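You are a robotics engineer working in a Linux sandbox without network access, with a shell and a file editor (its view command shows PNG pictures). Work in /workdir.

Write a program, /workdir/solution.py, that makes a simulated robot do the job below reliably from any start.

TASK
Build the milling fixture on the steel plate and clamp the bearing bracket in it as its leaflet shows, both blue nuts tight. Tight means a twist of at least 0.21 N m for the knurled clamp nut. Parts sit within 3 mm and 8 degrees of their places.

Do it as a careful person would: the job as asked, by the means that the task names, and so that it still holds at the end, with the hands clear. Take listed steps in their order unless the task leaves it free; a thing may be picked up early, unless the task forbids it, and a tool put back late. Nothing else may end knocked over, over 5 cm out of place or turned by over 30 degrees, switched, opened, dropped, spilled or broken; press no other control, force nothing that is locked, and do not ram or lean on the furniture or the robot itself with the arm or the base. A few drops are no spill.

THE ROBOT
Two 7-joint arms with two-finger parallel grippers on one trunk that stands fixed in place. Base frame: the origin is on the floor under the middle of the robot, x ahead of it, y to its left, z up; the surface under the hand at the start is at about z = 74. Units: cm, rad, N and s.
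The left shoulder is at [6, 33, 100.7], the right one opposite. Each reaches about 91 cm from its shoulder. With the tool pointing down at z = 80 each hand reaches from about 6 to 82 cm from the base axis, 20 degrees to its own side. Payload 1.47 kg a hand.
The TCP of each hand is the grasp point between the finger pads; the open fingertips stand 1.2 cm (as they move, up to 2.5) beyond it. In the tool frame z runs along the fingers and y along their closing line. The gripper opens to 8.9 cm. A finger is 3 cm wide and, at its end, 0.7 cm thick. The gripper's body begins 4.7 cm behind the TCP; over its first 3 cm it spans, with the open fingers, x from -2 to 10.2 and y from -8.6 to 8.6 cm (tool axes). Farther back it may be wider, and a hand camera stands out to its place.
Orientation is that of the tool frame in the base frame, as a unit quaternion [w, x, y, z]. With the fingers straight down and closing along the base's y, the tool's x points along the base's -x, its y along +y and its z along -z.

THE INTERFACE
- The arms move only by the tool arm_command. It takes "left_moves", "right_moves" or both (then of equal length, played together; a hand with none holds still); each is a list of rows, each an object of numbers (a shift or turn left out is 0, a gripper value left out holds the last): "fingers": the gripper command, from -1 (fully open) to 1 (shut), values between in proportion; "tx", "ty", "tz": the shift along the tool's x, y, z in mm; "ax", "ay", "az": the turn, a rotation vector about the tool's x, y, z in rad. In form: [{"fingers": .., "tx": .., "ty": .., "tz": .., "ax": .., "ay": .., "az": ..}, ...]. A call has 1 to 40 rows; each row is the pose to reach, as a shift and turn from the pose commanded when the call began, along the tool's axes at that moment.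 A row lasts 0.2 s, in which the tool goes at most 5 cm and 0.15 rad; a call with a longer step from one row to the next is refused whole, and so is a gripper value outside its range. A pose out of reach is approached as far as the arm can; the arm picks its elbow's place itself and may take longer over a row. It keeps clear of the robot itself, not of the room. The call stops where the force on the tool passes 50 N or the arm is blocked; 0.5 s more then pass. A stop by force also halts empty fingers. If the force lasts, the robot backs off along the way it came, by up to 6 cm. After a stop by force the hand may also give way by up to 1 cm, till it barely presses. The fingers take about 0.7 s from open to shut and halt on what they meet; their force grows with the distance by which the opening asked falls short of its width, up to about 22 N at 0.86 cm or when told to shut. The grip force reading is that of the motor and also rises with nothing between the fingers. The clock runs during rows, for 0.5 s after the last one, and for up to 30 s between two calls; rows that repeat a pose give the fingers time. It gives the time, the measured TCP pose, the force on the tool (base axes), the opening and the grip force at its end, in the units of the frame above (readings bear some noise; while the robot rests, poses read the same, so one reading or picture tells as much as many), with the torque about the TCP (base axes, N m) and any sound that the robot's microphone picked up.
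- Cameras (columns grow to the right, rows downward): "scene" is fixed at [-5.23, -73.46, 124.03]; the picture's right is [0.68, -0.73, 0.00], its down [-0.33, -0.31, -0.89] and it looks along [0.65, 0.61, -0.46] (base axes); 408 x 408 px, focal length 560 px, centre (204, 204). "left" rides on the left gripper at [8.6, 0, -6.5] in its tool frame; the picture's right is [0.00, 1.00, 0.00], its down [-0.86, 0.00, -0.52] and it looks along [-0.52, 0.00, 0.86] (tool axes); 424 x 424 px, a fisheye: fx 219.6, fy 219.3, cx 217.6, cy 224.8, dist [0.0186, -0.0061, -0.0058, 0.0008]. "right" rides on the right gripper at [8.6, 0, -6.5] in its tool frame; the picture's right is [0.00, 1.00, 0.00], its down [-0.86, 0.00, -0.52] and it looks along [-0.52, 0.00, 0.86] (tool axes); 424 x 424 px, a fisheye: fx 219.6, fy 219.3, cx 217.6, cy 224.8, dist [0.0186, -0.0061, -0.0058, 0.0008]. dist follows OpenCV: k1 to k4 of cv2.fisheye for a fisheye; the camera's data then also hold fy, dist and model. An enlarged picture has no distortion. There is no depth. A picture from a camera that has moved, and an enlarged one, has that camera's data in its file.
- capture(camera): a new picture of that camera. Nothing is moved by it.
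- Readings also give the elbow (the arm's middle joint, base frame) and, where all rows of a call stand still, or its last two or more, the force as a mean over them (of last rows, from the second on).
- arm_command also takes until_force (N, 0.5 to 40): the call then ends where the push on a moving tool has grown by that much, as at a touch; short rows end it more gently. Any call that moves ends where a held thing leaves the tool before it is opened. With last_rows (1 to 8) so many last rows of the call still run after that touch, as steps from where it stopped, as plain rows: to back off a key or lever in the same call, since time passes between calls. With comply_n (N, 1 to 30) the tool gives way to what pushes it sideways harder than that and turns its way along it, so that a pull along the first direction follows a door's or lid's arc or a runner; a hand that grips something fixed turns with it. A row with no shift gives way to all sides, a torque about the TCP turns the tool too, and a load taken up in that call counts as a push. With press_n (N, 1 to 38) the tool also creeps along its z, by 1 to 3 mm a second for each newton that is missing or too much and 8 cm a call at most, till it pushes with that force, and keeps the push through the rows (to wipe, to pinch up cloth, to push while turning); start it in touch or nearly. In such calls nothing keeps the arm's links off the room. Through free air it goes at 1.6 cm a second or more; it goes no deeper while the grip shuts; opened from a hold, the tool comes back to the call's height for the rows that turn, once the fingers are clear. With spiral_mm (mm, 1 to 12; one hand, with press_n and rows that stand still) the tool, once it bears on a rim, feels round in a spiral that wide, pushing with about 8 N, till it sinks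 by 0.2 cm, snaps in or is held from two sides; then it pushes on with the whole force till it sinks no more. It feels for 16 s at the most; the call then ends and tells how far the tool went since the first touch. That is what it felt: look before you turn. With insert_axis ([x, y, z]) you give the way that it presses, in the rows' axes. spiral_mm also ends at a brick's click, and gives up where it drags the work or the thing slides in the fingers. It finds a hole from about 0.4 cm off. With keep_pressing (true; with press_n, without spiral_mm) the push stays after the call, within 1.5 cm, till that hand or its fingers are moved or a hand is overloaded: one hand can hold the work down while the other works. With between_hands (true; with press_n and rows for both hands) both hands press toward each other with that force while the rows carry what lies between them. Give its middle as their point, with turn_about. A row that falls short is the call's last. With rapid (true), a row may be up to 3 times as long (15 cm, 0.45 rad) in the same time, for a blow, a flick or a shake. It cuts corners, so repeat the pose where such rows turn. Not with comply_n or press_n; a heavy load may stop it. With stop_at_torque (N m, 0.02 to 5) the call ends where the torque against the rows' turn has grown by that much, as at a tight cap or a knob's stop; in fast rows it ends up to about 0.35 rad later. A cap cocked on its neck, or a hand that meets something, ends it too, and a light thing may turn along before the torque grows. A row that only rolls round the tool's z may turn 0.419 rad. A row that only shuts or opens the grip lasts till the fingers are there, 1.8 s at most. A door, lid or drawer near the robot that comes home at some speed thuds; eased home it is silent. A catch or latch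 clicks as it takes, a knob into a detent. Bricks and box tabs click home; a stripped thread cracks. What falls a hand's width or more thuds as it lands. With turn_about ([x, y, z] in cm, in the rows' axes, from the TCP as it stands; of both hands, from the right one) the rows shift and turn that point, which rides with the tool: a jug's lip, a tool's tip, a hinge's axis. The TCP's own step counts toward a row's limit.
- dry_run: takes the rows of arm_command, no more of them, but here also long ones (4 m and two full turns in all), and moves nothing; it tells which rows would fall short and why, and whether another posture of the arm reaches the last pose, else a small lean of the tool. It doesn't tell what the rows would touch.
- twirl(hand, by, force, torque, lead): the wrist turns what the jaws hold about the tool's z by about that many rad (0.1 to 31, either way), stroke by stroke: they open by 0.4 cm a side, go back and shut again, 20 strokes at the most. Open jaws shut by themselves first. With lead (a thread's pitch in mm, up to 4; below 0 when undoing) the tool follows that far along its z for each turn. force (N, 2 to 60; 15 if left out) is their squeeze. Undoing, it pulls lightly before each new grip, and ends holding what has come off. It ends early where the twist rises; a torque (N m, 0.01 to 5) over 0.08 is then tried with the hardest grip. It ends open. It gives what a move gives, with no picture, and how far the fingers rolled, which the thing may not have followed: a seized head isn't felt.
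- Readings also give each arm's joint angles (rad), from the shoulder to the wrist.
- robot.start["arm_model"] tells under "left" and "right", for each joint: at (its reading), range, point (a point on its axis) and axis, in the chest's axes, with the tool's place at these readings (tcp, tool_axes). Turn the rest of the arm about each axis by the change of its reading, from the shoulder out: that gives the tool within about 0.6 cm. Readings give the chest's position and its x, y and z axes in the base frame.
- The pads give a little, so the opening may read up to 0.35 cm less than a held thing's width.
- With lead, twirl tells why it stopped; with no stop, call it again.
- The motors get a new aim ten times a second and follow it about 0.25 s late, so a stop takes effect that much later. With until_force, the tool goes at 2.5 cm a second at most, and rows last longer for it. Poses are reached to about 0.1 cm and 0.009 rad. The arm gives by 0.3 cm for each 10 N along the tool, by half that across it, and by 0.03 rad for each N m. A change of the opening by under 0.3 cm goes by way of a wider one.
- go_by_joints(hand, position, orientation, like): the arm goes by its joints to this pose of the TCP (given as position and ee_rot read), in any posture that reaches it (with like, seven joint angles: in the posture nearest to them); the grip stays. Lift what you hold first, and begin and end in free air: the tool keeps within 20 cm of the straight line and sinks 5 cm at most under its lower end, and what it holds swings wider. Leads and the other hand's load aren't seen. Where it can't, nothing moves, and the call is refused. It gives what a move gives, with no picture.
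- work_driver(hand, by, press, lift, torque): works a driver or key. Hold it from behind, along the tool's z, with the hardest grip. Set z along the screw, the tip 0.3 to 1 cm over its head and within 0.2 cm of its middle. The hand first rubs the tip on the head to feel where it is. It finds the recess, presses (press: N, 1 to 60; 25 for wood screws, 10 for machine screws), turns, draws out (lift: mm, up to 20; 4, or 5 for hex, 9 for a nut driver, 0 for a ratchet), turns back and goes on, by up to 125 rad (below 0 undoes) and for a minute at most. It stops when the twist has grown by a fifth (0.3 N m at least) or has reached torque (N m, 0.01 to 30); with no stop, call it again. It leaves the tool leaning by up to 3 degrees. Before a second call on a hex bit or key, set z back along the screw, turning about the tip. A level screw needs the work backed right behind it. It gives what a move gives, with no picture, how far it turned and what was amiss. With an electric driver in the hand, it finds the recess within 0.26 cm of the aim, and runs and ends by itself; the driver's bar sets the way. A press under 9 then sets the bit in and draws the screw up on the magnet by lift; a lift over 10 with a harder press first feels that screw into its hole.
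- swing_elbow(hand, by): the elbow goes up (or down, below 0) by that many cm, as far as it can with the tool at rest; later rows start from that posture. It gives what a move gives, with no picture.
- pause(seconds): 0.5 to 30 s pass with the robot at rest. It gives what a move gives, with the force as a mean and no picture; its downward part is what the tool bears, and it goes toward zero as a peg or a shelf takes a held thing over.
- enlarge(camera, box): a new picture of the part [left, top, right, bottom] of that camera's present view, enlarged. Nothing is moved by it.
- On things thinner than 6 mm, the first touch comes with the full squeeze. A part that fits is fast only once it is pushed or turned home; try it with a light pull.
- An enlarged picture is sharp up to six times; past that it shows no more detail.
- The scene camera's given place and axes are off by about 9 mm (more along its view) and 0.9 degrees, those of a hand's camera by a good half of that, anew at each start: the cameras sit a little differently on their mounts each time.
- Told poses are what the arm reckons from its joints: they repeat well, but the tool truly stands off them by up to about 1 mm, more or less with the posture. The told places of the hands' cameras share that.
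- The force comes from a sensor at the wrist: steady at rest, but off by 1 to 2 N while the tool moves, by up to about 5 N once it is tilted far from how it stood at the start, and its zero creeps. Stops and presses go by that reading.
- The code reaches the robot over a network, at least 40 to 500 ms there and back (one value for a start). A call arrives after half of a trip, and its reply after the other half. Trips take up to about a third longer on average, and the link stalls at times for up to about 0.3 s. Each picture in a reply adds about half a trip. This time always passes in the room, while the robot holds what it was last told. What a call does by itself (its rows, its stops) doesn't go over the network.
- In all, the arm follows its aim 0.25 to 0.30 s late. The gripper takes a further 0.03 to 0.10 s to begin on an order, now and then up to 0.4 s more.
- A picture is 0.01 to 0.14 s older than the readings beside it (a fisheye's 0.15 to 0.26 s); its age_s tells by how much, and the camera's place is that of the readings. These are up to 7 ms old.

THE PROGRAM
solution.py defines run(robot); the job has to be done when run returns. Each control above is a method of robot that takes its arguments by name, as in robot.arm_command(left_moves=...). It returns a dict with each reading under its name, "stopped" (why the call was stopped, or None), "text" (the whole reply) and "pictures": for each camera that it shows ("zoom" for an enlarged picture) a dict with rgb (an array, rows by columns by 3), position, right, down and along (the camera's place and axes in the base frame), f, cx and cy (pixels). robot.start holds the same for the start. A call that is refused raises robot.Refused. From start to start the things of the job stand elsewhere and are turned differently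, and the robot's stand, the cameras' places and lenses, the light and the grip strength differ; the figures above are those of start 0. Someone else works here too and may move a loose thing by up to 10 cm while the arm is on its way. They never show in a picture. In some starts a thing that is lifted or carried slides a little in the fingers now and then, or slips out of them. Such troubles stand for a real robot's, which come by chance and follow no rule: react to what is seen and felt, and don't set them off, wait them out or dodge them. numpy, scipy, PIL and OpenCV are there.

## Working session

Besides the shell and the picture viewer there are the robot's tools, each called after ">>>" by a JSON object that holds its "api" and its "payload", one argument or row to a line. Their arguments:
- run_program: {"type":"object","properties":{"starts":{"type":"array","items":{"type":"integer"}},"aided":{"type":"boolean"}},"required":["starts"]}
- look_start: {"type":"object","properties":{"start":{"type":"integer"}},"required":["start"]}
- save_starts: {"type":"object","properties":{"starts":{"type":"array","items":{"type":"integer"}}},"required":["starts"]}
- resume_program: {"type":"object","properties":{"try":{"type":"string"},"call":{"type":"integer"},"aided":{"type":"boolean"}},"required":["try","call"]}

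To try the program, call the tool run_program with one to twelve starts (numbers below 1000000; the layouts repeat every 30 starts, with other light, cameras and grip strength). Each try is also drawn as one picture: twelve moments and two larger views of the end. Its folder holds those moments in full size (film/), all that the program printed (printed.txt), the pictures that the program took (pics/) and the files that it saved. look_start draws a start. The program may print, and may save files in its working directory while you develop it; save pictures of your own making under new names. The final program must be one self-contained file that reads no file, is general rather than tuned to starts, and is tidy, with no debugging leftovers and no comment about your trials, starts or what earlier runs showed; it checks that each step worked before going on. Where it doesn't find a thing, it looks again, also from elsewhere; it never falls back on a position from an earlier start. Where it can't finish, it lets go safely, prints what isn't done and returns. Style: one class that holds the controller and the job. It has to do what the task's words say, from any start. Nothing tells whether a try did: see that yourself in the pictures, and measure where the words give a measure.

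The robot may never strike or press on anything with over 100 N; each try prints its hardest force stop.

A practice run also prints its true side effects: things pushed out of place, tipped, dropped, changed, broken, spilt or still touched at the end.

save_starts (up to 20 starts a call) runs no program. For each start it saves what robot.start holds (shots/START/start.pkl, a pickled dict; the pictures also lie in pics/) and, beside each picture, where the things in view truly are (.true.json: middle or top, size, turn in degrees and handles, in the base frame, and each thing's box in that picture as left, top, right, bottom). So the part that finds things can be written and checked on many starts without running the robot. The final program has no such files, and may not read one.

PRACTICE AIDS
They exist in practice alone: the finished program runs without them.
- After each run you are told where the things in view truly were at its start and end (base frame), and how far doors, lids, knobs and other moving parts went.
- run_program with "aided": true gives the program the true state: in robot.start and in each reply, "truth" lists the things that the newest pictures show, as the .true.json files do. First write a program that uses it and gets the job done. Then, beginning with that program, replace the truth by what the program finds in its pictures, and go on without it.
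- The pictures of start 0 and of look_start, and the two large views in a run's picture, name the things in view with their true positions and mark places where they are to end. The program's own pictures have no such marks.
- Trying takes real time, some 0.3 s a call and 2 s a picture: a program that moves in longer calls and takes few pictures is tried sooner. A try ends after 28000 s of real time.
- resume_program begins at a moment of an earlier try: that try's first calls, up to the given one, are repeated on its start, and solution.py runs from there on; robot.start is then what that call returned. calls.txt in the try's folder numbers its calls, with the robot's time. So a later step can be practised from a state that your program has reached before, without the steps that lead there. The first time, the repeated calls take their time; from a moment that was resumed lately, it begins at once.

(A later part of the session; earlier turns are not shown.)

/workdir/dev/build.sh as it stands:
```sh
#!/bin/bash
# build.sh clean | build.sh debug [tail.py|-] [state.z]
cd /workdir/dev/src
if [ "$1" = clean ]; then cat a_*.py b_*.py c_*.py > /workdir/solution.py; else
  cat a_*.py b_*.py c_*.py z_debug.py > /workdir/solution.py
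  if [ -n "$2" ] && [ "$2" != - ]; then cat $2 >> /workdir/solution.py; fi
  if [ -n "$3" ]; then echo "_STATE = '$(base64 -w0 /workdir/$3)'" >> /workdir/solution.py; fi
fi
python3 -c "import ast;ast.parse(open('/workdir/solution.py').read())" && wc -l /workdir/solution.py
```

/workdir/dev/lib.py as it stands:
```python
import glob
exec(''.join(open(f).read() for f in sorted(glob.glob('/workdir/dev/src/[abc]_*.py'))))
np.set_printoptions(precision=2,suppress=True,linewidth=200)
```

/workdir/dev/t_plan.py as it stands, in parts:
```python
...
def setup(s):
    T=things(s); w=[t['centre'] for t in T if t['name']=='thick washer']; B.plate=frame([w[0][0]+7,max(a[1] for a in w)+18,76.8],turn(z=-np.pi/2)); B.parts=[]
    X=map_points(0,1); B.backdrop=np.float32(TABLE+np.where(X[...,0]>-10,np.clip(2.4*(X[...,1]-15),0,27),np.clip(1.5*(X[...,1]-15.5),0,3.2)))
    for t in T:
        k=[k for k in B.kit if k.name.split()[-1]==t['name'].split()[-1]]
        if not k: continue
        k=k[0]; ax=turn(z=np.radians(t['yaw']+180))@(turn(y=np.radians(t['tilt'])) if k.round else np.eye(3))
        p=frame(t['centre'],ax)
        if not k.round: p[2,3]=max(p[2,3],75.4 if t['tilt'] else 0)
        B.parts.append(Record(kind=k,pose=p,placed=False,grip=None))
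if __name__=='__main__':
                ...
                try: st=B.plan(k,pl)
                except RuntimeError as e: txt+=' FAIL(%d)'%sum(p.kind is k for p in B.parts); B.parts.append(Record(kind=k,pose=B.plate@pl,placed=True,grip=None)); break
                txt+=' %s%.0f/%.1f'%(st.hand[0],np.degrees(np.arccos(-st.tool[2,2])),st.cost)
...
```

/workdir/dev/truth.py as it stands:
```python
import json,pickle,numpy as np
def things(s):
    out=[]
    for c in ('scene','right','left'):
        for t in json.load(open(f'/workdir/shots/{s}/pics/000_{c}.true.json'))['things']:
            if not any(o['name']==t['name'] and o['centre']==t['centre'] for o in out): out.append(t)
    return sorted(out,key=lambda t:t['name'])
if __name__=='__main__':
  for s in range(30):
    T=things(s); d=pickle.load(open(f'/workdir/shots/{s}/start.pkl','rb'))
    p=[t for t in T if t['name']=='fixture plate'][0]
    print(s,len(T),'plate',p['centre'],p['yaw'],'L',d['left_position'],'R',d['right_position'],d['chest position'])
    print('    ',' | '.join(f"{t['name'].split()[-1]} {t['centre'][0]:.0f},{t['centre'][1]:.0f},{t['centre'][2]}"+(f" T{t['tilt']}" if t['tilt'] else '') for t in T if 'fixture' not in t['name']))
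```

```bash
cd /workdir/dev; sed -i 's/placed=False,grip=None/placed=False,grip=None,shown=1,twist=0/; s/placed=True,grip=None/placed=True,grip=None,shown=1,twist=0/' t_plan.py; (timeout 550 python3 t_plan.py 21 6 10 24 18 23 > /tmp/p1.txt 2>&1 &) ; timeout 550 python3 t_plan.py 0 2 8 13 15 27 28 29 > /tmp/p2.txt 2>&1; cat /tmp/p1.txt /tmp/p2.txt
```

```text
21 [77.  7.] 38s pad l20/1.7, pad l10/1.5, pad FAIL(2), pin l20/1.1, pin l10/1.3, pos l10/0.8, pos l30/2.1, bra l20/0.9, str l10/2.9, str r30/5.4, was l20/2.5, was r20/2.3, nut l10/1.2, nut r30/1.8
6 [72.  7.] 64s pad l10/1.2, pad l0/1.1, pad l60/6.4> l10/1.3, pin l10/0.9, pin l0/0.9, pos l0/0.7, pos l15/6.2> r60/3.7, bra l10/0.8, str r0/2.5> l0/0.9, str r10/3.7> r10/1.8, was l10/2.0, was r10/1.9, nut l15/1.4, nut r20/1.0
10 [ 72. -13.] 30s pad r10/1.1, pad r0/0.8, pad r20/1.7, pin r10/0.7, pin FAIL(1), pos r10/0.6, pos r10/0.6, bra r0/0.5, str r10/1.3, str r10/1.7, was r10/1.8, was r0/1.4, nut r10/0.8, nut r13/2.5
24 [72.  2.] 47s pad l10/1.3, pad l0/1.1, pad l10/1.6, pin l10/1.1, pin l20/1.5, pos l0/0.7, pos l20/1.7, bra r20/0.7, str r0/2.7> l0/1.0, str r20/4.7> r10/1.1, was r20/2.4, was r10/1.8, nut l6/1.4, nut r10/0.8
18 [62.  2.] 49s pad l0/1.0, pad l0/1.0, pad FAIL(2), pin r0/0.6, pin l0/0.9, pos r10/0.5, pos l10/0.7, bra l0/0.6, str r10/1.3, str r0/1.3, was r0/1.6, was r0/1.4, nut l0/0.8, nut r0/0.6
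23 [62.  2.] 57s pad r0/0.9, pad l0/1.0, pad FAIL(2), pin l0/0.8, pin l10/1.1, pos l0/0.6, pos l15/6.1> r60/3.5, bra r0/0.5, str r0/0.8, str r0/1.0, was r0/1.6, was r0/1.4, nut l0/0.8, nut r0/0.6
0 [62. -8.] 44s pad r0/0.8, pad r0/0.8, pad l10/1.3, pin r0/0.6, pin l40/4.3, pos r0/0.4, pos l20/1.2, bra r0/0.5, str r0/0.8, str r0/0.6, was r0/1.4, was r0/1.4, nut r0/0.6, nut r0/0.6
2 [62. -3.] 38s pad l0/1.0, pad l0/1.0, pad l0/1.3, pin l0/0.8, pin l0/0.9, pos l0/0.6, pos l10/0.8, bra r0/0.5, str r0/0.7, str r0/0.7, was r0/1.4, was r0/1.4, nut r0/0.6, nut r0/0.6
8 [67.  2.] 30s pad l0/1.0, pad l0/1.0, pad l10/1.3, pin l10/0.9, pin l0/0.9, pos l0/0.6, pos l10/0.9, bra r10/0.5, str l0/1.1, str r0/0.9, was r10/1.9, was r0/1.4, nut l0/0.8, nut r32/2.0
13 [67. -3.] 44s pad r10/1.1, pad l0/1.0, pad l10/1.3, pin l10/1.0, pin FAIL(1), pos l0/0.7, pos l58/6.0> r0/0.4, bra r0/0.5, str r10/1.0, str r0/0.7, was r10/1.8, was r0/1.4, nut l0/0.8, nut r0/0.6
15 [62.  2.] 60s pad l0/1.0, pad r0/1.0, pad r20/30.3> l50/5.6> r0/0.8, pin l0/0.8, pin l0/5.4> r40/3.1, pos l0/0.6, pos l10/0.7, bra r0/0.4, str r10/0.8, str r0/0.6, was r0/1.6, was r0/1.4, nut r10/0.8, nut r0/0.6
27 [67.  7.] 43s pad l0/1.0, pad l10/1.3, pad l0/1.3, pin l0/0.8, pin l50/3.9, pos l0/0.7, pos l30/4.5> r0/0.5, bra r10/0.6, str l0/0.8, str l0/0.9, was l0/1.7, was r0/1.5, nut l0/0.8, nut FAIL(1)
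28 [67. -8.] 42s pad r0/0.8, pad r0/0.8, pad l10/1.7, pin l20/1.1, pin FAIL(1), pos r10/0.5, pos r0/0.5, bra r0/0.4, str r0/0.7, str r0/0.7, was r0/1.4, was r0/1.4, nut r0/0.6, nut r4/1.0
29 [ 62. -13.] 45s pad r0/0.8, pad r0/0.8, pad r0/0.8, pin r0/0.6, pin l40/4.2, pos r0/0.5, pos l40/5.1> r0/0.5, bra r0/0.4, str r0/0.6, str r0/0.7, was r0/1.4, was r0/1.4, nut r0/0.6, nut r0/0.6
```

```bash
cd /workdir; dev/build.sh debug; python3 dev/truth.py 21 10 18 23 13 27 28 2>&1 | cut -c1-900 | head -60
```

```text
1481 /workdir/solution.py
0 16 plate [62.0, -8.0, 78.3] -90.0 L [43.42, 15.77, 107.18] R [39.97, -23.38, 103.57] [-0.01, -0.01, 100.68]
     bracket 43,-39,76.5 | strap 41,-26,75.1 T26 | strap 61,-38,75.4 | post 72,27,76.2 | post 39,2,76.2 | nut 49,-23,75.7 | nut 44,-11,75.7 | pin 76,12,74.7 T90 | pin 49,1,76.9 | pad 52,5,76.1 | pad 44,10,76.1 | pad 60,26,75.3 | washer 55,-26,75.9 | washer 55,-32,75.9
1 16 plate [67.0, -8.0, 78.3] -90.0 L [41.26, 20.81, 101.94] R [43.52, -15.78, 103.45] [-0.0, 0.0, 100.71]
     bracket 49,-2,76.5 | strap 50,-18,75.4 | strap 70,-44,74.6 | post 50,14,77.0 | post 66,28,76.2 | nut 45,7,74.9 | nut 58,-39,75.7 | pin 55,30,74.7 T90 | pin 52,10,76.9 | pad 49,18,76.1 | pad 79,10,75.3 | pad 49,22,76.1 | washer 60,-26,75.9 | washer 60,-32,75.9
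2 16 plate [62.0, -3.0, 78.3] -90.0 L [43.39, 16.1, 106.6] R [36.7, -13.68, 108.85] [-0.0, 0.02, 100.7]
     bracket 49,4,76.5 | strap 41,-34,75.1 T15 | strap 51,-35,75.4 | post 51,36,76.2 | post 70,18,77.0 | nut 61,-37,75.7 | nut 45,-10,75.7 | pin 71,14,76.9 | pin 49,31,76.9 | pad 44,32,75.3 | pad 71,28,76.1 | pad 67,12,76.1 | washer 55,-21,75.9 | washer 55,-26,75.9
3 16 plate [62.0, 7.0, 78.3] -90.0 L [41.02, 21.39, 102.27] R [38.31, -8.13, 108.72] [0.01, 0.01, 100.7]
     bracket 47,23,76.5 | strap 65,-25,75.4 | strap 45,-19,75.4 | post 60,43,76.2 | post 44,36,77.0 | nut 56,-25,75.7 | nut 49,-10,75.7 | pin 73,30,76.1 | pin 51,3,76.9 | pad 53,15,76.1 | pad 52,12,76.1 | pad 71,36,76.1 | washer 55,-11,75.9 | washer 55,-16,75.9
4 16 plate [67.0, -8.0, 78.3] -90.0 L [44.29, 13.36, 100.75] R [42.67, -17.89, 105.61] [-0.0, -0.01, 100.69]
     bracket 48,-2,76.5 | strap 66,-40,75.4 | strap 68,-34,75.4 | post 52,20,77.0 | post 75,15,77.0 | nut 56,-16,75.7 | nut 48,-40,75.7 | pin 48,19,76.9 | pin 54,7,76.9 | pad 57,2,76.1 | pad 78,10,75.3 | pad 49,13,76.1 | washer 60,-26,75.9 | washer 60,-32,75.9
5 16 plate [67.0, 2.0, 78.3] -90.0 L [29.16, 65.63, 102.36] R [38.88, -4.96, 105.68] [0.01, 0.0, 100.69]
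     bracket 49,-2,76.5 | strap 65,-34,75.1 T8 | strap 74,-24,75.4 | post 67,18,77.0 | post 54,21,77.0 | nut 44,6,74.9 | nut 45,-19,74.9 | pin 46,21,76.1 | pin 52,16,76.9 | pad 71,37,75.3 | pad 54,39,75.3 | pad 74,40,75.3 | washer 60,-16,75.9 | washer 60,-22,75.9
6 16 plate [72.0, 7.0, 78.3] -90.0 L [44.85, 25.74, 99.25] R [45.75, -7.03, 100.73] [-0.01, 0.02, 100.71]
     bracket 55,11,76.5 | strap 69,-24,75.4 | strap 77,-22,75.4 | post 80,28,75.8 T90 | post 68,42,76.2 | nut 51,-23,75.0 T6 | nut 62,-25,75.7 | pin 63,18,76.9 | pin 69,46,76.1 | pad 50,23,74.9 T90 | pad 74,46,75.3 | pad 56,32,76.1 | washer 65,-11,75.9 | washer 65,-16,75.9
7 16 plate [67.0, -8.0, 78.3] -90.0 L [36.7, 13.68, 109.85] R [44.0, -14.32, 102.56] [-0.02, -0.0, 100.71]
     bracket 50,1,76.5 | strap 46,-25,75.1 T13 | strap 70,-38,75.4 | post 75,12,77.0 | post 57,27,76.2 | nut 52,-24,75.7 | nut 61,-37,75.7 | pin 60,27,74.9 T106 | pin 67,29,74.8 T90 | pad 79,4,75.3 | pad 53,30,75.3 | pad 50,-12,76.1 | washer 60,-26,75.9 | washer 60,-32,75.9
8 16 plate [67.0, 2.0, 78.3] -90.0 L [42.19, 32.75, 102.56] R [44.26, -13.43, 100.67] [-0.01, -0.0, 100.7]
     bracket 54,6,76.5 | strap 68,-31,75.4 | strap 48,-20,75.4 | post 68,41,76.2 | post 75,24,77.0 | nut 46,5,75.3 T60 | nut 48,-8,75.7 | pin 75,38,76.1 | pin 75,32,76.9 | pad 53,25,76.1 | pad 46,15,75.3 | pad 79,28,75.3 | washer 60,-16,75.9 | washer 60,-22,75.9
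9 16 plate [67.0, -13.0, 78.3] -90.0 L [38.97, 3.85, 105.85] R [38.33, -25.99, 109.92] [0.02, 0.0, 100.69]
     bracket 48,-11,76.5 | strap 68,-48,75.0 T16 | strap 51,-20,75.4 | post 74,7,77.0 | post 48,2,77.0 | nut 76,-34,75.7 | nut 44,-34,74.9 | pin 48,7,76.9 | pin 57,24,74.7 T90 | pad 44,-2,75.3 | pad 57,-10,76.1 | pad 74,11,76.1 | washer 60,-31,75.9 | washer 60,-36,75.9
10 16 plate [72.0, -13.0, 78.3] -90.0 L [45.39, 8.96, 99.26] R [54.69, -34.52, 101.08] [0.0, -0.03, 100.69]
     bracket 58,-1,76.5 | strap 63,-43,75.4 | strap 80,-37,75.4 | post 59,18,77.0 | post 57,-12,77.0 | nut 56,-21,75.7 | nut 74,-48,75.3 T60 | pin 71,2,75.6 T90 | pin 59,7,76.9 | pad 82,-12,76.1 | pad 54,-9,76.1 | pad 52,13,76.1 | washer 65,-31,75.9 | washer 65,-36,75.9
11 16 plate [67.0, -8.0, 78.3] -90.0 L [44.99, 10.88, 104.85] R [33.27, -62.34, 102.33] [0.01, -0.0, 100.71]
     bracket 49,-11,76.5 | strap 66,-28,75.4 | strap 71,-40,75.4 | post 52,6,77.0 | post 50,0,77.0 | nut 62,-36,75.7 | nut 52,-37,75.7 | pin 66,26,76.9 | pin 77,8,76.9 | pad 52,18,76.1 | pad 72,11,76.1 | pad 52,25,76.1 | washer 60,-26,75.9 | washer 60,-32,75.9
12 16 plate [62.0, -3.0, 78.3] -90.0 L [36.55, 14.05, 107.99] R [41.31, -20.83, 103.91] [-0.01, -0.0, 100.71]
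     bracket 48,-10,76.5 | strap 69,-35,75.4 | strap 46,-36,75.4 | post 43,1,77.0 | post 69,32,76.2 | nut 45,-19,75.7 | nut 43,-26,75.7 | pin 47,15,75.5 T90 | pin 63,30,76.9 | pad 40,-4,75.3 | pad 43,18,76.1 | pad 58,33,75.3 | washer 55,-21,75.9 | washer 55,-26,75.9
13 16 plate [67.0, -3.0, 78.3] -90.0 L [40.86, 21.7, 107.09] R [38.07, -9.06, 108.37] [0.0, -0.01, 100.7]
     bracket 50,17,76.5 | strap 65,-22,75.4 | strap 68,-34,75.4 | post 73,17,77.0 | post 57,32,75.2 T97 | nut 52,-9,75.7 | nut 56,-4,75.7 | pin 73,20,76.9 | pin 80,21,74.7 T90 | pad 50,32,75.3 | pad 50,4,76.1 | pad 63,33,75.3 | washer 60,-21,75.9 | washer 60,-26,75.9
14 16 plate [62.0, -3.0, 78.3] -90.0 L [43.62, 15.58, 105.37] R [43.68, -15.3, 99.47] [-0.01, 0.02, 100.71]
     bracket 44,-22,76.5 | strap 66,-21,75.4 | strap 54,-36,75.4 | post 42,9,76.2 | post 52,-2,77.0 | nut 65,-28,75.7 | nut 68,-36,75.7 | pin 49,18,76.9 | pin 71,8,76.9 | pad 48,35,74.9 T90 | pad 67,33,75.3 | pad 43,-1,76.1 | washer 55,-21,75.9 | washer 55,-26,75.9
15 16 plate [62.0, 2.0, 78.3] -90.0 L [39.96, 23.26, 106.78] R [43.65, -15.22, 103.7] [-0.02, -0.0, 100.71]
     bracket 44,11,76.5 | strap 70,-31,75.4 | strap 42,-13,75.4 T13 | post 48,38,76.2 | post 66,37,76.2 | nut 44,-29,75.7 | nut 51,-28,75.7 | pin 69,28,76.9 | pin 75,19,74.7 T90 | pad 49,22,76.1 | pad 60,38,75.3 | pad 40,1,74.9 T90 | washer 55,-16,75.9 | washer 55,-22,75.9
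16 16 plate [62.0, -8.0, 78.3] -90.0 L [36.24, 14.89, 108.66] R [42.73, -17.81, 106.44] [0.02, 0.01, 100.72]
     bracket 46,-9,76.5 | strap 57,-40,75.4 | strap 60,-30,75.4 | post 54,29,76.2 | post 39,1,76.2 | nut 49,2,75.7 | nut 43,-25,75.7 | pin 60,25,76.9 | pin 47,16,76.9 | pad 52,8,76.1 | pad 47,27,75.3 | pad 66,28,75.3 | washer 55,-26,75.9 | washer 55,-32,75.9
17 16 plate [62.0, -3.0, 78.3] -90.0 L [48.0, 23.88, 100.41] R [53.69, -22.65, 99.61] [0.02, -0.01, 100.71]
     bracket 43,7,76.5 | strap 44,-26,75.4 | strap 45,-36,75.4 | post 59,30,77.0 | post 50,32,75.1 T96 | nut 45,-18,75.7 | nut 50,-10,75.7 | pin 52,35,76.1 | pin 39,-2,76.1 | pad 74,8,75.3 | pad 71,13,76.1 | pad 65,32,75.3 | washer 55,-21,75.9 | washer 55,-26,75.9
18 16 plate [62.0, 2.0, 78.3] -90.0 L [47.25, 25.05, 101.34] R [48.15, -9.98, 103.48] [-0.01, -0.02, 100.67]
     bracket 43,31,76.5 | strap 39,-2,74.6 | strap 66,-32,75.3 T16 | post 66,41,76.2 | post 51,6,77.0 | nut 48,-12,75.7 | nut 43,-22,75.7 | pin 58,39,76.1 | pin 39,9,76.1 | pad 38,17,75.3 T180 | pad 66,37,75.3 | pad 72,14,76.1 | washer 55,-16,75.9 | washer 55,-22,75.9
19 16 plate [62.0, -8.0, 78.3] -90.0 L [44.61, 12.5, 105.11] R [57.44, -32.52, 100.12] [0.02, 0.01, 100.71]
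     bracket 47,-10,76.5 | strap 67,-32,75.4 | strap 49,-24,75.4 | post 56,24,77.0 | post 73,-0,76.2 | nut 40,-37,74.9 | nut 37,-14,74.9 | leaflet 88,-21,87.3 | pin 47,26,76.9 | pin 56,28,76.1 | pad 48,2,76.1 | pad 69,12,76.1 | pad 46,18,76.1 | washer 55,-26,75.9 | washer 55,-32,75.9
20 16 plate [62.0, -3.0, 78.3] -90.0 L [43.95, 14.47, 103.6] R [40.41, -22.56, 106.64] [0.02, 0.01, 100.71]
     bracket 47,-9,76.5 | strap 61,-36,75.4 | strap 69,-32,75.4 | post 48,22,77.0 | post 75,5,76.2 | nut 41,-27,75.0 T4 | nut 62,-19,75.7 | pin 45,21,76.9 | pin 74,21,76.1 | pad 62,13,76.1 | pad 59,36,75.3 | pad 47,26,76.1 | washer 55,-21,75.9 | washer 55,-26,75.9
Traceback (most recent call last):
  File "/workdir/dev/truth.py", line 11, in <module>
    p=[t for t in T if t['name']=='fixture plate'][0]
      ~~~~~~~~~~~~~~~~~~~~~~~~~~~~~~~~~~~~~~~~~~~~^^^
IndexError: list index out of range
```

>>> {"api": "run_program", "payload": {
  "starts": [42,47,32,54],
  "aided": true
}}

```text
start 42: the program ran to its end; ended at 1060 s after 686 calls; force stops 0; side effects: none; picture: runs/012_start42/film.png
truly, at the start (base frame, cm): rest pad middle [39.7, -3.7, 75.3], turned -12.0 degrees; rest pad middle [42.8, 17.6, 76.1], turned -126.0 degrees; rest pad middle [58.5, 32.6, 75.3], turned 108.0 degrees; locating pin middle [47.2, 14.9, 75.5], turned -74.0 degrees; locating pin middle [62.7, 30.2, 76.9], turned 167.0 degrees; heel post middle [43.0, 0.7, 77.0], turned -1.0 degrees; heel post middle [69.3, 31.9, 76.2], turned -34.0 degrees; bearing bracket middle [48.0, -9.8, 76.5], turned -121.0 degrees; clamping strap middle [69.4, -35.2, 75.4], turned 55.0 degrees; thick washer middle [55.0, -21.0, 75.9], turned -90.0 degrees; clamping strap middle [45.9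, -35.6, 75.4], turned 3.0 degrees; thick washer middle [55.0, -26.5, 75.9], turned -90.0 degrees; knurled clamp nut middle [44.9, -19.0, 75.7], turned -176.0 degrees; knurled clamp nut middle [43.3, -25.5, 75.7], turned 88.0 degrees; fixture kit board middle [57.0, -3.0, 75.2], turned -90.0 degrees; fixture plate middle [62.0, -3.0, 78.3], turned -90.0 degrees
truly, at the end (base frame, cm): rest pad middle [60.3, 1.0, 76.9], turned 53.0 degrees; rest pad middle [61.9, -7.0, 76.9], turned -157.0 degrees; rest pad middle [63.7, 1.0, 76.9], turned 78.0 degrees; locating pin middle [60.2, -1.8, 77.7], turned 11.0 degrees; locating pin middle [63.8, -4.2, 77.7], turned 126.0 degrees; heel post middle [62.0, 7.6, 77.7], turned -16.0 degrees; heel post middle [61.9, -13.6, 77.8], turned -134.0 degrees; bearing bracket middle [62.0, -3.0, 79.9], turned -90.0 degrees; clamping strap middle [62.0, -10.8, 79.8], turned -90.0 degrees; thick washer middle [62.0, 4.3, 80.7], turned -69.0 degrees; clamping strap middle [62.0, 4.8, 79.8], turned 90.0 degrees; thick washer middle [61.9, -10.4, 80.7], turned -83.0 degrees; knurled clamp nut middle [61.9, -10.4, 81.9], turned -164.0 degrees; knurled clamp nut middle [62.0, 4.4, 81.9], turned 120.0 degrees; fixed jaw middle [66.0, 54.2, 75.1], turned 92.0 degrees; sliding jaw middle [66.0, 47.8, 75.1], turned 92.0 degrees
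Twist measured on the nuts (N m): 0.38, 0.61.
placed 14 cpu 153 events 7

start 47: the program ran to its end; ended at 609 s after 423 calls; force stops 0; side effects: none; picture: runs/012_start47/film.png
truly, at the start (base frame, cm): rest pad middle [74.1, 7.7, 75.3], turned 159.0 degrees; rest pad middle [71.1, 13.3, 76.1], turned -7.0 degrees; rest pad middle [64.7, 32.0, 75.3], turned 106.0 degrees; locating pin middle [51.8, 34.6, 76.1], turned 83.0 degrees; locating pin middle [39.1, -1.6, 76.1], turned -78.0 degrees; heel post middle [58.8, 29.6, 77.0], turned 155.0 degrees; heel post middle [49.8, 32.1, 75.1], turned -156.0 degrees; bearing bracket middle [43.1, 6.6, 76.5], turned 102.0 degrees; clamping strap middle [43.8, -26.3, 75.4], turned -157.0 degrees; thick washer middle [55.0, -21.0, 75.9], turned -90.0 degrees; clamping strap middle [44.7, -36.4, 75.4], turned -100.0 degrees; thick washer middle [55.0, -26.5, 75.9], turned -90.0 degrees; knurled clamp nut middle [44.8, -17.6, 75.7], turned -4.0 degrees; knurled clamp nut middle [49.8, -10.1, 75.7], turned 28.0 degrees; fixture plate middle [62.0, -3.0, 78.3], turned -90.0 degrees; fixture kit board middle [57.0, -3.0, 75.2], turned -90.0 degrees
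truly, at the end (base frame, cm): rest pad middle [83.9, 9.3, 74.9], turned 27.0 degrees; rest pad middle [60.3, 1.0, 76.9], turned 35.0 degrees; rest pad middle [63.7, 1.0, 76.9], turned 76.0 degrees; locating pin middle [51.8, 34.6, 76.1], turned 83.0 degrees; locating pin middle [39.1, -1.6, 76.1], turned -78.0 degrees; heel post middle [58.8, 29.6, 77.0], turned 155.0 degrees; heel post middle [49.8, 32.1, 75.1], turned -155.0 degrees; bearing bracket middle [43.1, 6.6, 76.5], turned 102.0 degrees; clamping strap middle [43.8, -26.3, 75.4], turned -157.0 degrees; thick washer middle [55.0, -21.0, 75.9], turned -90.0 degrees; clamping strap middle [44.7, -36.4, 75.4], turned -100.0 degrees; thick washer middle [55.0, -26.5, 75.9], turned -90.0 degrees; knurled clamp nut middle [44.8, -17.6, 75.7], turned -4.0 degrees; knurled clamp nut middle [49.8, -10.1, 75.7], turned 28.0 degrees; fixed jaw middle [66.0, 54.2, 75.1], turned 92.0 degrees; sliding jaw middle [66.0, 47.8, 75.1], turned 92.0 degrees
Stopping: a rest pad could not be put in its place.
Not done: 1 x rest pad not in place.
Not done: 2 x locating pin not in place.
Not done: 2 x heel post not in place.
Not done: 1 x bearing bracket not in place.
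Not done: 2 x clamping strap not in place.
Not done: 2 x thick washer not in place.
Not done: 2 x clamp nut not in place.
Twist measured on the nuts (N m): none.
Not done: not both nuts are tight.
placed 2 cpu 178 events 13

start 32: the program ran to its end; ended at 1267 s after 740 calls; force stops 0; side effects: none; picture: runs/012_start32/film.png
truly, at the start (base frame, cm): rest pad middle [44.1, 31.6, 75.3], turned -160.0 degrees; rest pad middle [70.8, 27.9, 76.1], turned 88.0 degrees; rest pad middle [67.4, 12.5, 76.1], turned 11.0 degrees; locating pin middle [70.7, 14.4, 76.9], turned 14.0 degrees; locating pin middle [48.7, 30.6, 76.9], turned -157.0 degrees; heel post middle [51.3, 36.3, 76.2], turned 2.0 degrees; heel post middle [69.8, 18.5, 77.0], turned 143.0 degrees; bearing bracket middle [48.8, 3.7, 76.5], turned 77.0 degrees; clamping strap middle [41.1, -33.8, 75.1], turned 77.0 degrees; thick washer middle [55.0, -21.0, 75.9], turned -90.0 degrees; clamping strap middle [51.4, -34.9, 75.4], turned 108.0 degrees; thick washer middle [55.0, -26.5, 75.9], turned -90.0 degrees; knurled clamp nut middle [61.0, -36.7, 75.7], turned -152.0 degrees; knurled clamp nut middle [45.1, -10.0, 75.7], turned 147.0 degrees; fixture plate middle [62.0, -3.0, 78.3], turned -90.0 degrees; fixture kit board middle [57.0, -3.0, 75.2], turned -90.0 degrees
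truly, at the end (base frame, cm): rest pad middle [63.6, 1.0, 76.9], turned 165.0 degrees; rest pad middle [60.2, 1.0, 76.9], turned 99.0 degrees; rest pad middle [61.9, -7.0, 76.9], turned 16.0 degrees; locating pin middle [60.1, -1.7, 77.8], turned -61.0 degrees; locating pin middle [63.7, -4.1, 77.7], turned 164.0 degrees; heel post middle [61.9, 7.6, 77.7], turned -62.0 degrees; heel post middle [61.9, -13.6, 77.8], turned 83.0 degrees; bearing bracket middle [61.9, -2.9, 79.9], turned 89.0 degrees; clamping strap middle [61.9, -10.8, 79.8], turned -89.0 degrees; thick washer middle [61.9, 4.4, 80.7], turned -75.0 degrees; clamping strap middle [61.9, 4.8, 79.8], turned 90.0 degrees; thick washer middle [61.9, -10.4, 80.7], turned -76.0 degrees; knurled clamp nut middle [61.9, -10.4, 81.9], turned -134.0 degrees; knurled clamp nut middle [61.9, 4.4, 81.9], turned 156.0 degrees; fixed jaw middle [66.0, 54.2, 75.1], turned 92.0 degrees; sliding jaw middle [66.0, 47.8, 75.1], turned 92.0 degrees
Twist measured on the nuts (N m): 0.42, 0.52.
placed 14 cpu 130 events 1

start 54: the program ran to its end; ended at 1636 s after 1187 calls; force stops 0; side effects: none; picture: runs/012_start54/film.png
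truly, at the start (base frame, cm): rest pad middle [52.8, 10.0, 76.1], turned 155.0 degrees; rest pad middle [48.6, 8.6, 75.3], turned 127.0 degrees; rest pad middle [75.8, 36.5, 75.3], turned -31.0 degrees; locating pin middle [69.8, 38.3, 76.1], turned -98.0 degrees; locating pin middle [82.7, 12.2, 76.1], turned -111.0 degrees; heel post middle [51.5, 19.4, 76.2], turned -48.0 degrees; heel post middle [64.1, 38.3, 76.2], turned -95.0 degrees; bearing bracket middle [57.2, -1.2, 76.5], turned -36.0 degrees; clamping strap middle [81.2, -17.5, 75.4], turned 80.0 degrees; thick washer middle [65.0, -16.0, 75.9], turned -90.0 degrees; clamping strap middle [71.2, -31.2, 75.4], turned 87.0 degrees; thick washer middle [65.0, -21.5, 75.9], turned -90.0 degrees; knurled clamp nut middle [64.7, -25.5, 75.7], turned 107.0 degrees; knurled clamp nut middle [51.0, -15.1, 75.0], turned -155.0 degrees; fixture kit board middle [67.0, 2.0, 75.2], turned -90.0 degrees; fixture plate middle [72.0, 2.0, 78.3], turned -90.0 degrees
truly, at the end (base frame, cm): rest pad middle [70.2, 5.9, 76.9], turned -155.0 degrees; rest pad middle [73.6, 5.8, 76.9], turned 136.0 degrees; rest pad middle [71.7, -2.1, 76.9], turned -28.0 degrees; locating pin middle [73.6, 0.6, 77.7], turned -124.0 degrees; locating pin middle [70.1, 3.1, 77.7], turned -37.0 degrees; heel post middle [72.0, 12.5, 77.8], turned -94.0 degrees; heel post middle [71.6, -8.7, 77.8], turned -161.0 degrees; bearing bracket middle [71.9, 1.8, 79.9], turned -91.0 degrees; clamping strap middle [71.7, -5.9, 79.8], turned -91.0 degrees; thick washer middle [71.7, -5.6, 80.7], turned -67.0 degrees; clamping strap middle [72.0, 9.5, 79.8], turned 89.0 degrees; thick washer middle [71.9, 9.3, 80.7], turned -101.0 degrees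; knurled clamp nut middle [71.7, -5.5, 82.6], turned 76.0 degrees; knurled clamp nut middle [71.9, 9.3, 82.6], turned 143.0 degrees; fixed jaw middle [76.0, 59.2, 75.1], turned 92.0 degrees; sliding jaw middle [76.0, 52.8, 75.1], turned 92.0 degrees
Stopping: a clamp nut could not be put in its place.
Not done: 1 x clamp nut not in place.
Twist measured on the nuts (N m): 0.00.
Not done: not both nuts are tight.
placed 13 cpu 239 events 11
```

```bash
cd /workdir/runs; for s in 42 32 47 54; do echo "== $s"; grep -E '!!|ODD' 012_start$s/log.txt | cut -c1-260; done
```

```text
== 42
[ 527 c327] !! reach_for strap[ 69.33 -35.09  75.4 ] T0 right cost 0.9 w2.4 tool [ 69.33 -35.09  77.54   0.96  -0.    -0.  ] rest - RAISED the arm cannot take the clamping strap that way
[ 527 c329] !! reach_for strap[ 69.33 -35.09  75.4 ] T0 right cost 1.1 w2.4 tool [ 69.33 -35.09  77.54  -2.18   0.     0.  ] rest - RAISED the arm cannot take the clamping strap that way
[ 527 c331] !! reach_for strap[ 69.33 -35.09  75.4 ] T0 right cost 1.9 w2.4 tool [ 69.46 -34.9   77.81   0.96  -0.35  -0.  ] rest - RAISED the arm cannot take the clamping strap that way
[ 527 c333] !! reach_for strap[ 69.33 -35.09  75.4 ] T0 right cost 2.0 w2.4 tool [ 69.19 -35.29  77.81  -2.18  -0.35   0.  ] rest - RAISED the arm cannot take the clamping strap that way
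[ 527 c335] !! reach_for strap[ 69.33 -35.09  75.4 ] T0 right cost 2.0 w2.4 tool [ 69.19 -35.29  77.81   0.96   0.35  -0.  ] rest - RAISED the arm cannot take the clamping strap that way
[ 527 c337] !! reach_for strap[ 69.33 -35.09  75.4 ] T0 right cost 2.2 w2.4 tool [ 69.46 -34.9   77.81  -2.18   0.35   0.  ] rest - RAISED the arm cannot take the clamping strap that way
[ 557 c347] !! carry [48.89 -0.95 75.4 ] T0 1.5 0.0 RAISED the clamping strap slipped out of the fingers
== 32
[ 572 c323] !! reach_for strap[ 41.07 -33.84  75.16] T15 right cost 1.3 w2.4 tool [ 40.37 -34.23  77.36  -1.76  -0.23   0.27] rest - RAISED the arm cannot take the clamping strap that way
== 47
[ 325 c222] !! pick pad[71.16 13.33 76.14] T0 left cost 0.8 w1.8 tool [71.15 13.29 78.83 -0.27 -0.   -0.  ] rest - RAISED the rest pad slipped out of the fingers
[ 326 c224] !! search pad RAISED the hand was stopped on its way
[ 340 c234] !! carry [60.36  1.12 76.9 ] T0 2.0 0.0 RAISED the rest pad slipped out of the fingers
[ 431 c312] !! plan pad [4.  0.  0.1] T0 RAISED no rest pad was found that a hand can take
[ 449 c324] !! plan pad [4.  0.  0.1] T0 RAISED no rest pad was found that a hand can take
[ 467 c336] !! plan pad [4.  0.  0.1] T0 RAISED no rest pad was found that a hand can take
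[ 486 c348] !! plan pad [4.  0.  0.1] T0 RAISED no rest pad was found that a hand can take
[ 504 c360] !! plan pad [4.  0.  0.1] T0 RAISED no rest pad was found that a hand can take
[ 522 c372] !! plan pad [4.  0.  0.1] T0 RAISED no rest pad was found that a hand can take
[ 541 c384] !! plan pad [4.  0.  0.1] T0 RAISED no rest pad was found that a hand can take
[ 559 c396] !! plan pad [4.  0.  0.1] T0 RAISED no rest pad was found that a hand can take
[ 577 c408] !! plan pad [4.  0.  0.1] T0 RAISED no rest pad was found that a hand can take
[ 594 c420] !! plan pad [4.  0.  0.1] T0 RAISED no rest pad was found that a hand can take
== 54
[ 435 c293]    ODD {'the left tool went since the first touch': [-0.04, 0.0, -1.04]}
[ 644 c399] !! carry [72.08  9.45 81.13] T0 1.9 0.0 RAISED the arm cannot bring the thick washer there
[ 766 c479] !! pick nut[ 64.83 -25.4   75.71] T0 right cost 1.0 w2.9 tool [ 64.5  -25.4   77.85   0.     0.17   0.  ] rest - RAISED the clamp nut is not as it was
[ 806 c510] !! carry [72.12 -5.35 81.83] T0 1.8 1.55 RAISED the clamp nut slipped out of the fingers
[ 851 c550] !! carry [72.12 -5.35 81.83] T0 1.8 1.55 RAISED the clamp nut slipped out of the fingers
[ 984 c663] !! plan nut [7.4  0.   5.02] T0 RAISED no clamp nut was found that a hand can take
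[1091 c749] !! plan nut [7.4  0.   5.02] T0 RAISED no clamp nut was found that a hand can take
[1198 c836] !! plan nut [7.4  0.   5.02] T0 RAISED no clamp nut was found that a hand can take
[1305 c922] !! plan nut [7.4  0.   5.02] T0 RAISED no clamp nut was found that a hand can take
[1414 c1009] !! plan nut [7.4  0.   5.02] T0 RAISED no clamp nut was found that a hand can take
[1522 c1097] !! plan nut [7.4  0.   5.02] T0 RAISED no clamp nut was found that a hand can take
[1629 c1185] !! plan nut [7.4  0.   5.02] T0 RAISED no clamp nut was found that a hand can take
```

View /workdir/runs/012_start42/film.png

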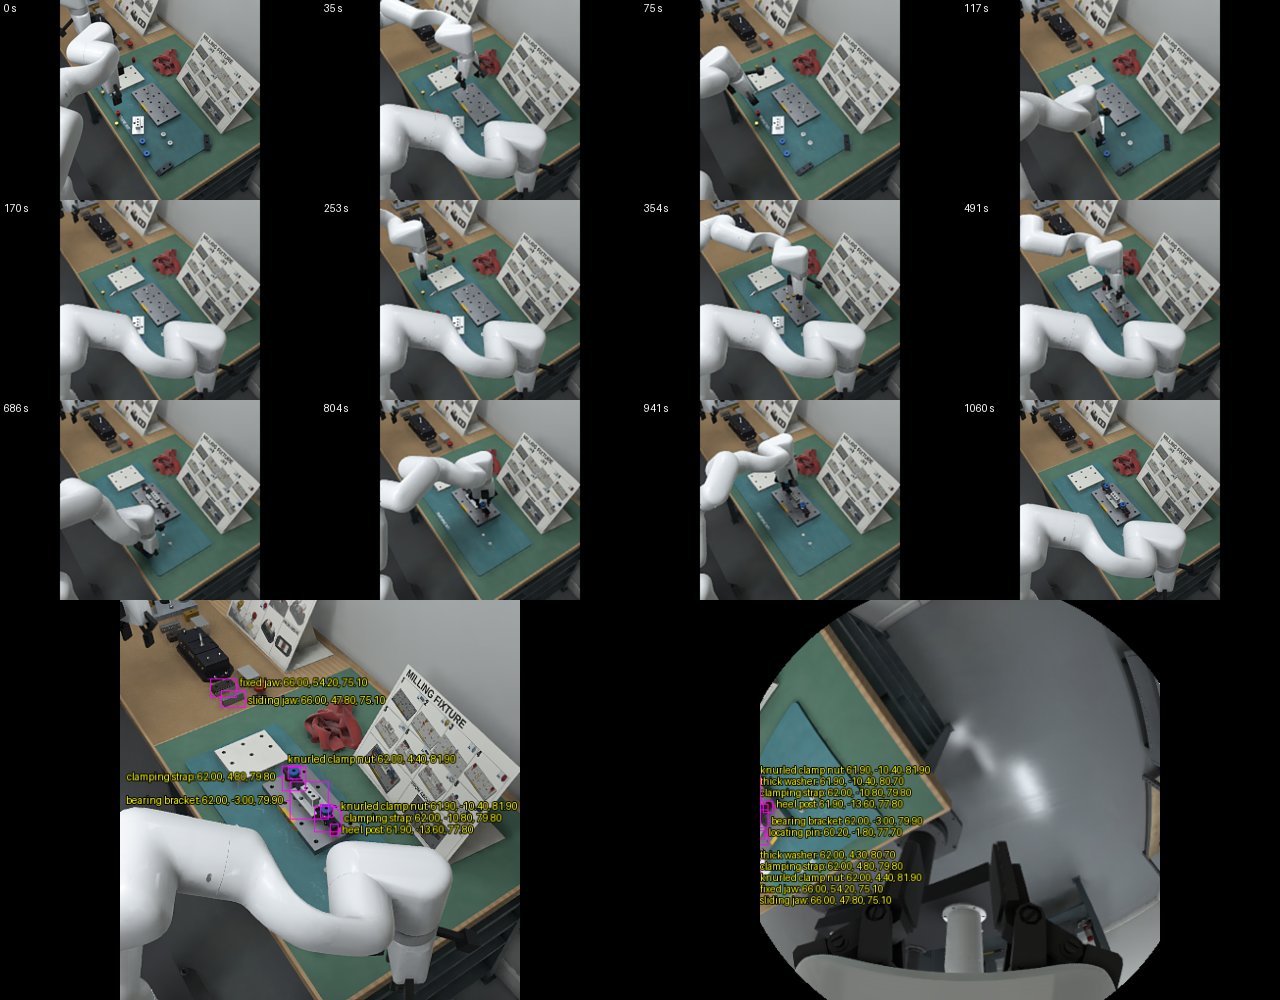

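```bash
cd /workdir/runs; sed -n '/c32[4-9]\]/,/c36[0-9]\]/p' 012_start42/log.txt | cut -c1-420 | head -50; grep -E '^3(2[0-9]|3[0-9]|4[0-9]) ' 012_start42/joints.txt | cut -c1-200
```

```text
[ 527 c325]    shows#51 confirm strap [61.96  4.77 79.75] T0 0.67   err [-0.14 -0.03 -0.05] trueT0
[ 527 c325] confirm strap[61.89  4.82 79.72] T0 =>   cpu0.1
[ 527 c325] insert [-7.75  0.    2.92] T0 =>   cpu1.1
[ 527 c325] advance strap [-7.75  0.    2.92] T0 => False  cpu4.1
[ 527 c325] saved state 325
[ 527 c325] plan strap [7.75 0.   2.92] T0 => strap[ 69.33 -35.09  75.4 ] T0 right cost 0.9 w2.4 tool [ 69.33 -35.09  77.54   0.96  -0.    -0.  ] rest -  cpu1.3
[ 527 c326]    dry: right hand would fall short: row 9 (row 9: joint 7 at its end (1 is at the shoulder); short by 0.8 cm and 0.628 rad; another posture of the arm reaches the last pose) J [ 0.36  0.89  0.39  1.14 -0.33  1.17 -0.83]
[ 527 c327] !! reach_for strap[ 69.33 -35.09  75.4 ] T0 right cost 0.9 w2.4 tool [ 69.33 -35.09  77.54   0.96  -0.    -0.  ] rest - RAISED the arm cannot take the clamping strap that way
[ 527 c327] plan strap [7.75 0.   2.92] T0 => strap[ 69.33 -35.09  75.4 ] T0 right cost 1.1 w2.4 tool [ 69.33 -35.09  77.54  -2.18   0.     0.  ] rest -  cpu1.2
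[ 527 c328]    dry: right hand would fall short: row 6, 7, 8, 9 (row 6: joint 7 at its end (1 is at the shoulder); short by 0.7 cm and 0.471 rad; another posture of the arm reaches the last pose) J [ 0.36  0.89  0.39  1.14 -0.33  1.17 -0.83]
[ 527 c329]    dry: right hand would fall short: row 6, 7, 8 (row 6: joint 7 at its end (1 is at the shoulder); short by 0.7 cm and 0.471 rad; another posture of the arm reaches the last pose) J [ 0.36  0.89  0.39  1.14 -0.33  1.17 -0.83]
[ 527 c329] !! reach_for strap[ 69.33 -35.09  75.4 ] T0 right cost 1.1 w2.4 tool [ 69.33 -35.09  77.54  -2.18   0.     0.  ] rest - RAISED the arm cannot take the clamping strap that way
[ 527 c329] plan strap [7.75 0.   2.92] T0 => strap[ 69.33 -35.09  75.4 ] T0 right cost 1.9 w2.4 tool [ 69.46 -34.9   77.81   0.96  -0.35  -0.  ] rest -  cpu0.9
[ 527 c330]    dry: right hand would fall short: row 9 (row 9: joint 7 at its end (1 is at the shoulder); short by 0.8 cm and 0.646 rad; another posture of the arm reaches the last pose) J [ 0.36  0.89  0.39  1.14 -0.33  1.17 -0.83]
[ 527 c331] !! reach_for strap[ 69.33 -35.09  75.4 ] T0 right cost 1.9 w2.4 tool [ 69.46 -34.9   77.81   0.96  -0.35  -0.  ] rest - RAISED the arm cannot take the clamping strap that way
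[ 527 c331] plan strap [7.75 0.   2.92] T0 => strap[ 69.33 -35.09  75.4 ] T0 right cost 2.0 w2.4 tool [ 69.19 -35.29  77.81  -2.18  -0.35   0.  ] rest -  cpu1.1
[ 527 c332]    dry: right hand would fall short: row 6, 7, 8, 9 (row 6: joint 7 at its end (1 is at the shoulder); short by 0.6 cm and 0.436 rad; another posture of the arm reaches the last pose) J [ 0.36  0.89  0.39  1.14 -0.33  1.17 -0.83]
[ 527 c333]    dry: right hand would fall short: row 6, 7, 8 (row 6: joint 7 at its end (1 is at the shoulder); short by 0.6 cm and 0.436 rad; another posture of the arm reaches the last pose) J [ 0.36  0.89  0.39  1.14 -0.33  1.17 -0.83]
[ 527 c333] !! reach_for strap[ 69.33 -35.09  75.4 ] T0 right cost 2.0 w2.4 tool [ 69.19 -35.29  77.81  -2.18  -0.35   0.  ] rest - RAISED the arm cannot take the clamping strap that way
[ 527 c333] plan strap [7.75 0.   2.92] T0 => strap[ 69.33 -35.09  75.4 ] T0 right cost 2.0 w2.4 tool [ 69.19 -35.29  77.81   0.96   0.35  -0.  ] rest -  cpu1.1
[ 527 c334]    dry: right hand would fall short: row 9 (row 9: joint 7 at its end (1 is at the shoulder); short by 0.8 cm and 0.681 rad; another posture of the arm reaches the last pose) J [ 0.36  0.89  0.39  1.14 -0.33  1.17 -0.83]
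[ 527 c335] !! reach_for strap[ 69.33 -35.09  75.4 ] T0 right cost 2.0 w2.4 tool [ 69.19 -35.29  77.81   0.96   0.35  -0.  ] rest - RAISED the arm cannot take the clamping strap that way
[ 527 c335] plan strap [7.75 0.   2.92] T0 => strap[ 69.33 -35.09  75.4 ] T0 right cost 2.2 w2.4 tool [ 69.46 -34.9   77.81  -2.18   0.35   0.  ] rest -  cpu0.9
[ 527 c336]    dry: right hand would fall short: row 6, 7, 8, 9 (row 6: joint 7 at its end (1 is at the shoulder); short by 1.0 cm and 0.681 rad; another posture of the arm reaches the last pose) J [ 0.36  0.89  0.39  1.14 -0.33  1.17 -0.83]
[ 527 c337]    dry: right hand would fall short: row 6, 7, 8 (row 6: joint 7 at its end (1 is at the shoulder); short by 1.0 cm and 0.681 rad; another posture of the arm reaches the last pose) J [ 0.36  0.89  0.39  1.14 -0.33  1.17 -0.83]
[ 527 c337] !! reach_for strap[ 69.33 -35.09  75.4 ] T0 right cost 2.2 w2.4 tool [ 69.46 -34.9   77.81  -2.18   0.35   0.  ] rest - RAISED the arm cannot take the clamping strap that way
[ 527 c337] plan strap [7.75 0.   2.92] T0 => strap[ 69.33 -35.09  75.4 ] T0 right cost 2.6 w2.4 tool [ 69.33 -35.09  77.54   0.96  -0.    -0.  ] rest [48.89 -0.95 75.4 ] T0  cpu6.5
[ 548 c341]    shows#52 reach_for strap [ 69.27 -35.11  75.38] T0 0.61   err [-0.13  0.09 -0.02] trueT0
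[ 550 c343]      arm_command {'until_force': 6} -> [ 69.23 -35.13  77.54] F [ 0.1  0.5 -0.2] M [-0.07  0.    0.  ] w 3.49 g 0.0 | None
[ 552 c343] reach_for strap[ 69.27 -35.11  75.38] T0 right cost 2.6 w2.4 tool [ 69.33 -35.09  77.54   0.96  -0.    -0.  ] rest [48.89 -0.95 75.4 ] T0 => [ 69.27 -35.11  80.02] T180  cpu0.2
[ 555 c345] pick strap[ 69.27 -35.11  75.38] T0 right cost 2.6 w2.4 tool [ 69.33 -35.09  77.54   0.96  -0.    -0.  ] rest [48.89 -0.95 75.4 ] T0 =>  grip [0.04 0.   2.16] axis [ 0. -0. -1.] w 2.40 cpu0.2
[ 555 c347]      arm_command {} -> [ 63.55 -25.18  83.99] F [-0.5  3.4  0. ] M [-0.34 -0.09  0.  ] w 0.0 g 22.2 | stopped in row 8 (right hand): the held thing left the tool; the comma
[ 557 c347] !! carry [48.89 -0.95 75.4 ] T0 1.5 0.0 RAISED the clamping strap slipped out of the fingers
[ 574 c363]    shows#53 identify strap [ 69.59 -35.04  75.42] T0 0.64   err [-0.11  0.16  0.02] trueT0
321 right insert [61.9   4.75 85.11] [ 0.36  0.88  0.4   1.13 -0.32  1.19 -0.83] [ 29.29 -22.1  115.71]
322 right insert [61.99  4.74 81.96] [ 0.36  0.92  0.39  1.16 -0.34  1.13 -0.82] [ 29.78 -21.9  114.7 ]
323 right insert [62.    4.74 81.96] [ 0.36  0.92  0.39  1.16 -0.34  1.13 -0.82] [ 29.78 -21.9  114.7 ]
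324 right insert [62.02  4.77 83.97] [ 0.36  0.89  0.39  1.14 -0.33  1.17 -0.83] [ 29.51 -22.   115.3 ]
339 right reach_for [ 69.28 -35.1   80.04] [-0.18  0.75  0.2   1.47 -0.16  0.94 -0.9 ] [ 29.5  -36.31 118.71]
340 right reach_for [ 69.28 -35.09  80.04] [-0.18  0.75  0.2   1.47 -0.16  0.94 -0.9 ] [ 29.5  -36.31 118.71]
342 right reach_for [ 69.28 -35.09  80.04] [-0.18  0.75  0.2   1.47 -0.16  0.94 -0.9 ] [ 29.5  -36.31 118.71]
343 right reach_for [ 69.23 -35.13  77.54] [-0.18  0.79  0.19  1.48 -0.17  0.89 -0.89] [ 30.18 -36.39 117.8 ]
344 right pick [ 69.25 -35.17  77.58] [-0.18  0.78  0.19  1.48 -0.17  0.89 -0.89] [ 30.1  -36.41 117.79]
345 right pick [ 69.25 -35.14  79.99] [-0.18  0.75  0.2   1.47 -0.16  0.94 -0.9 ] [ 29.49 -36.3  118.71]
347 right carry [ 63.55 -25.18  83.99] [-0.14  0.53  0.32  1.73 -0.2   0.91 -1.09] [ 25.1  -34.   123.51]
349 right search [ 52.28 -20.5   95.83] [-0.06 -0.15  0.34  2.31 -0.07  0.68  0.35] [  6.7  -31.28 130.4 ]
```

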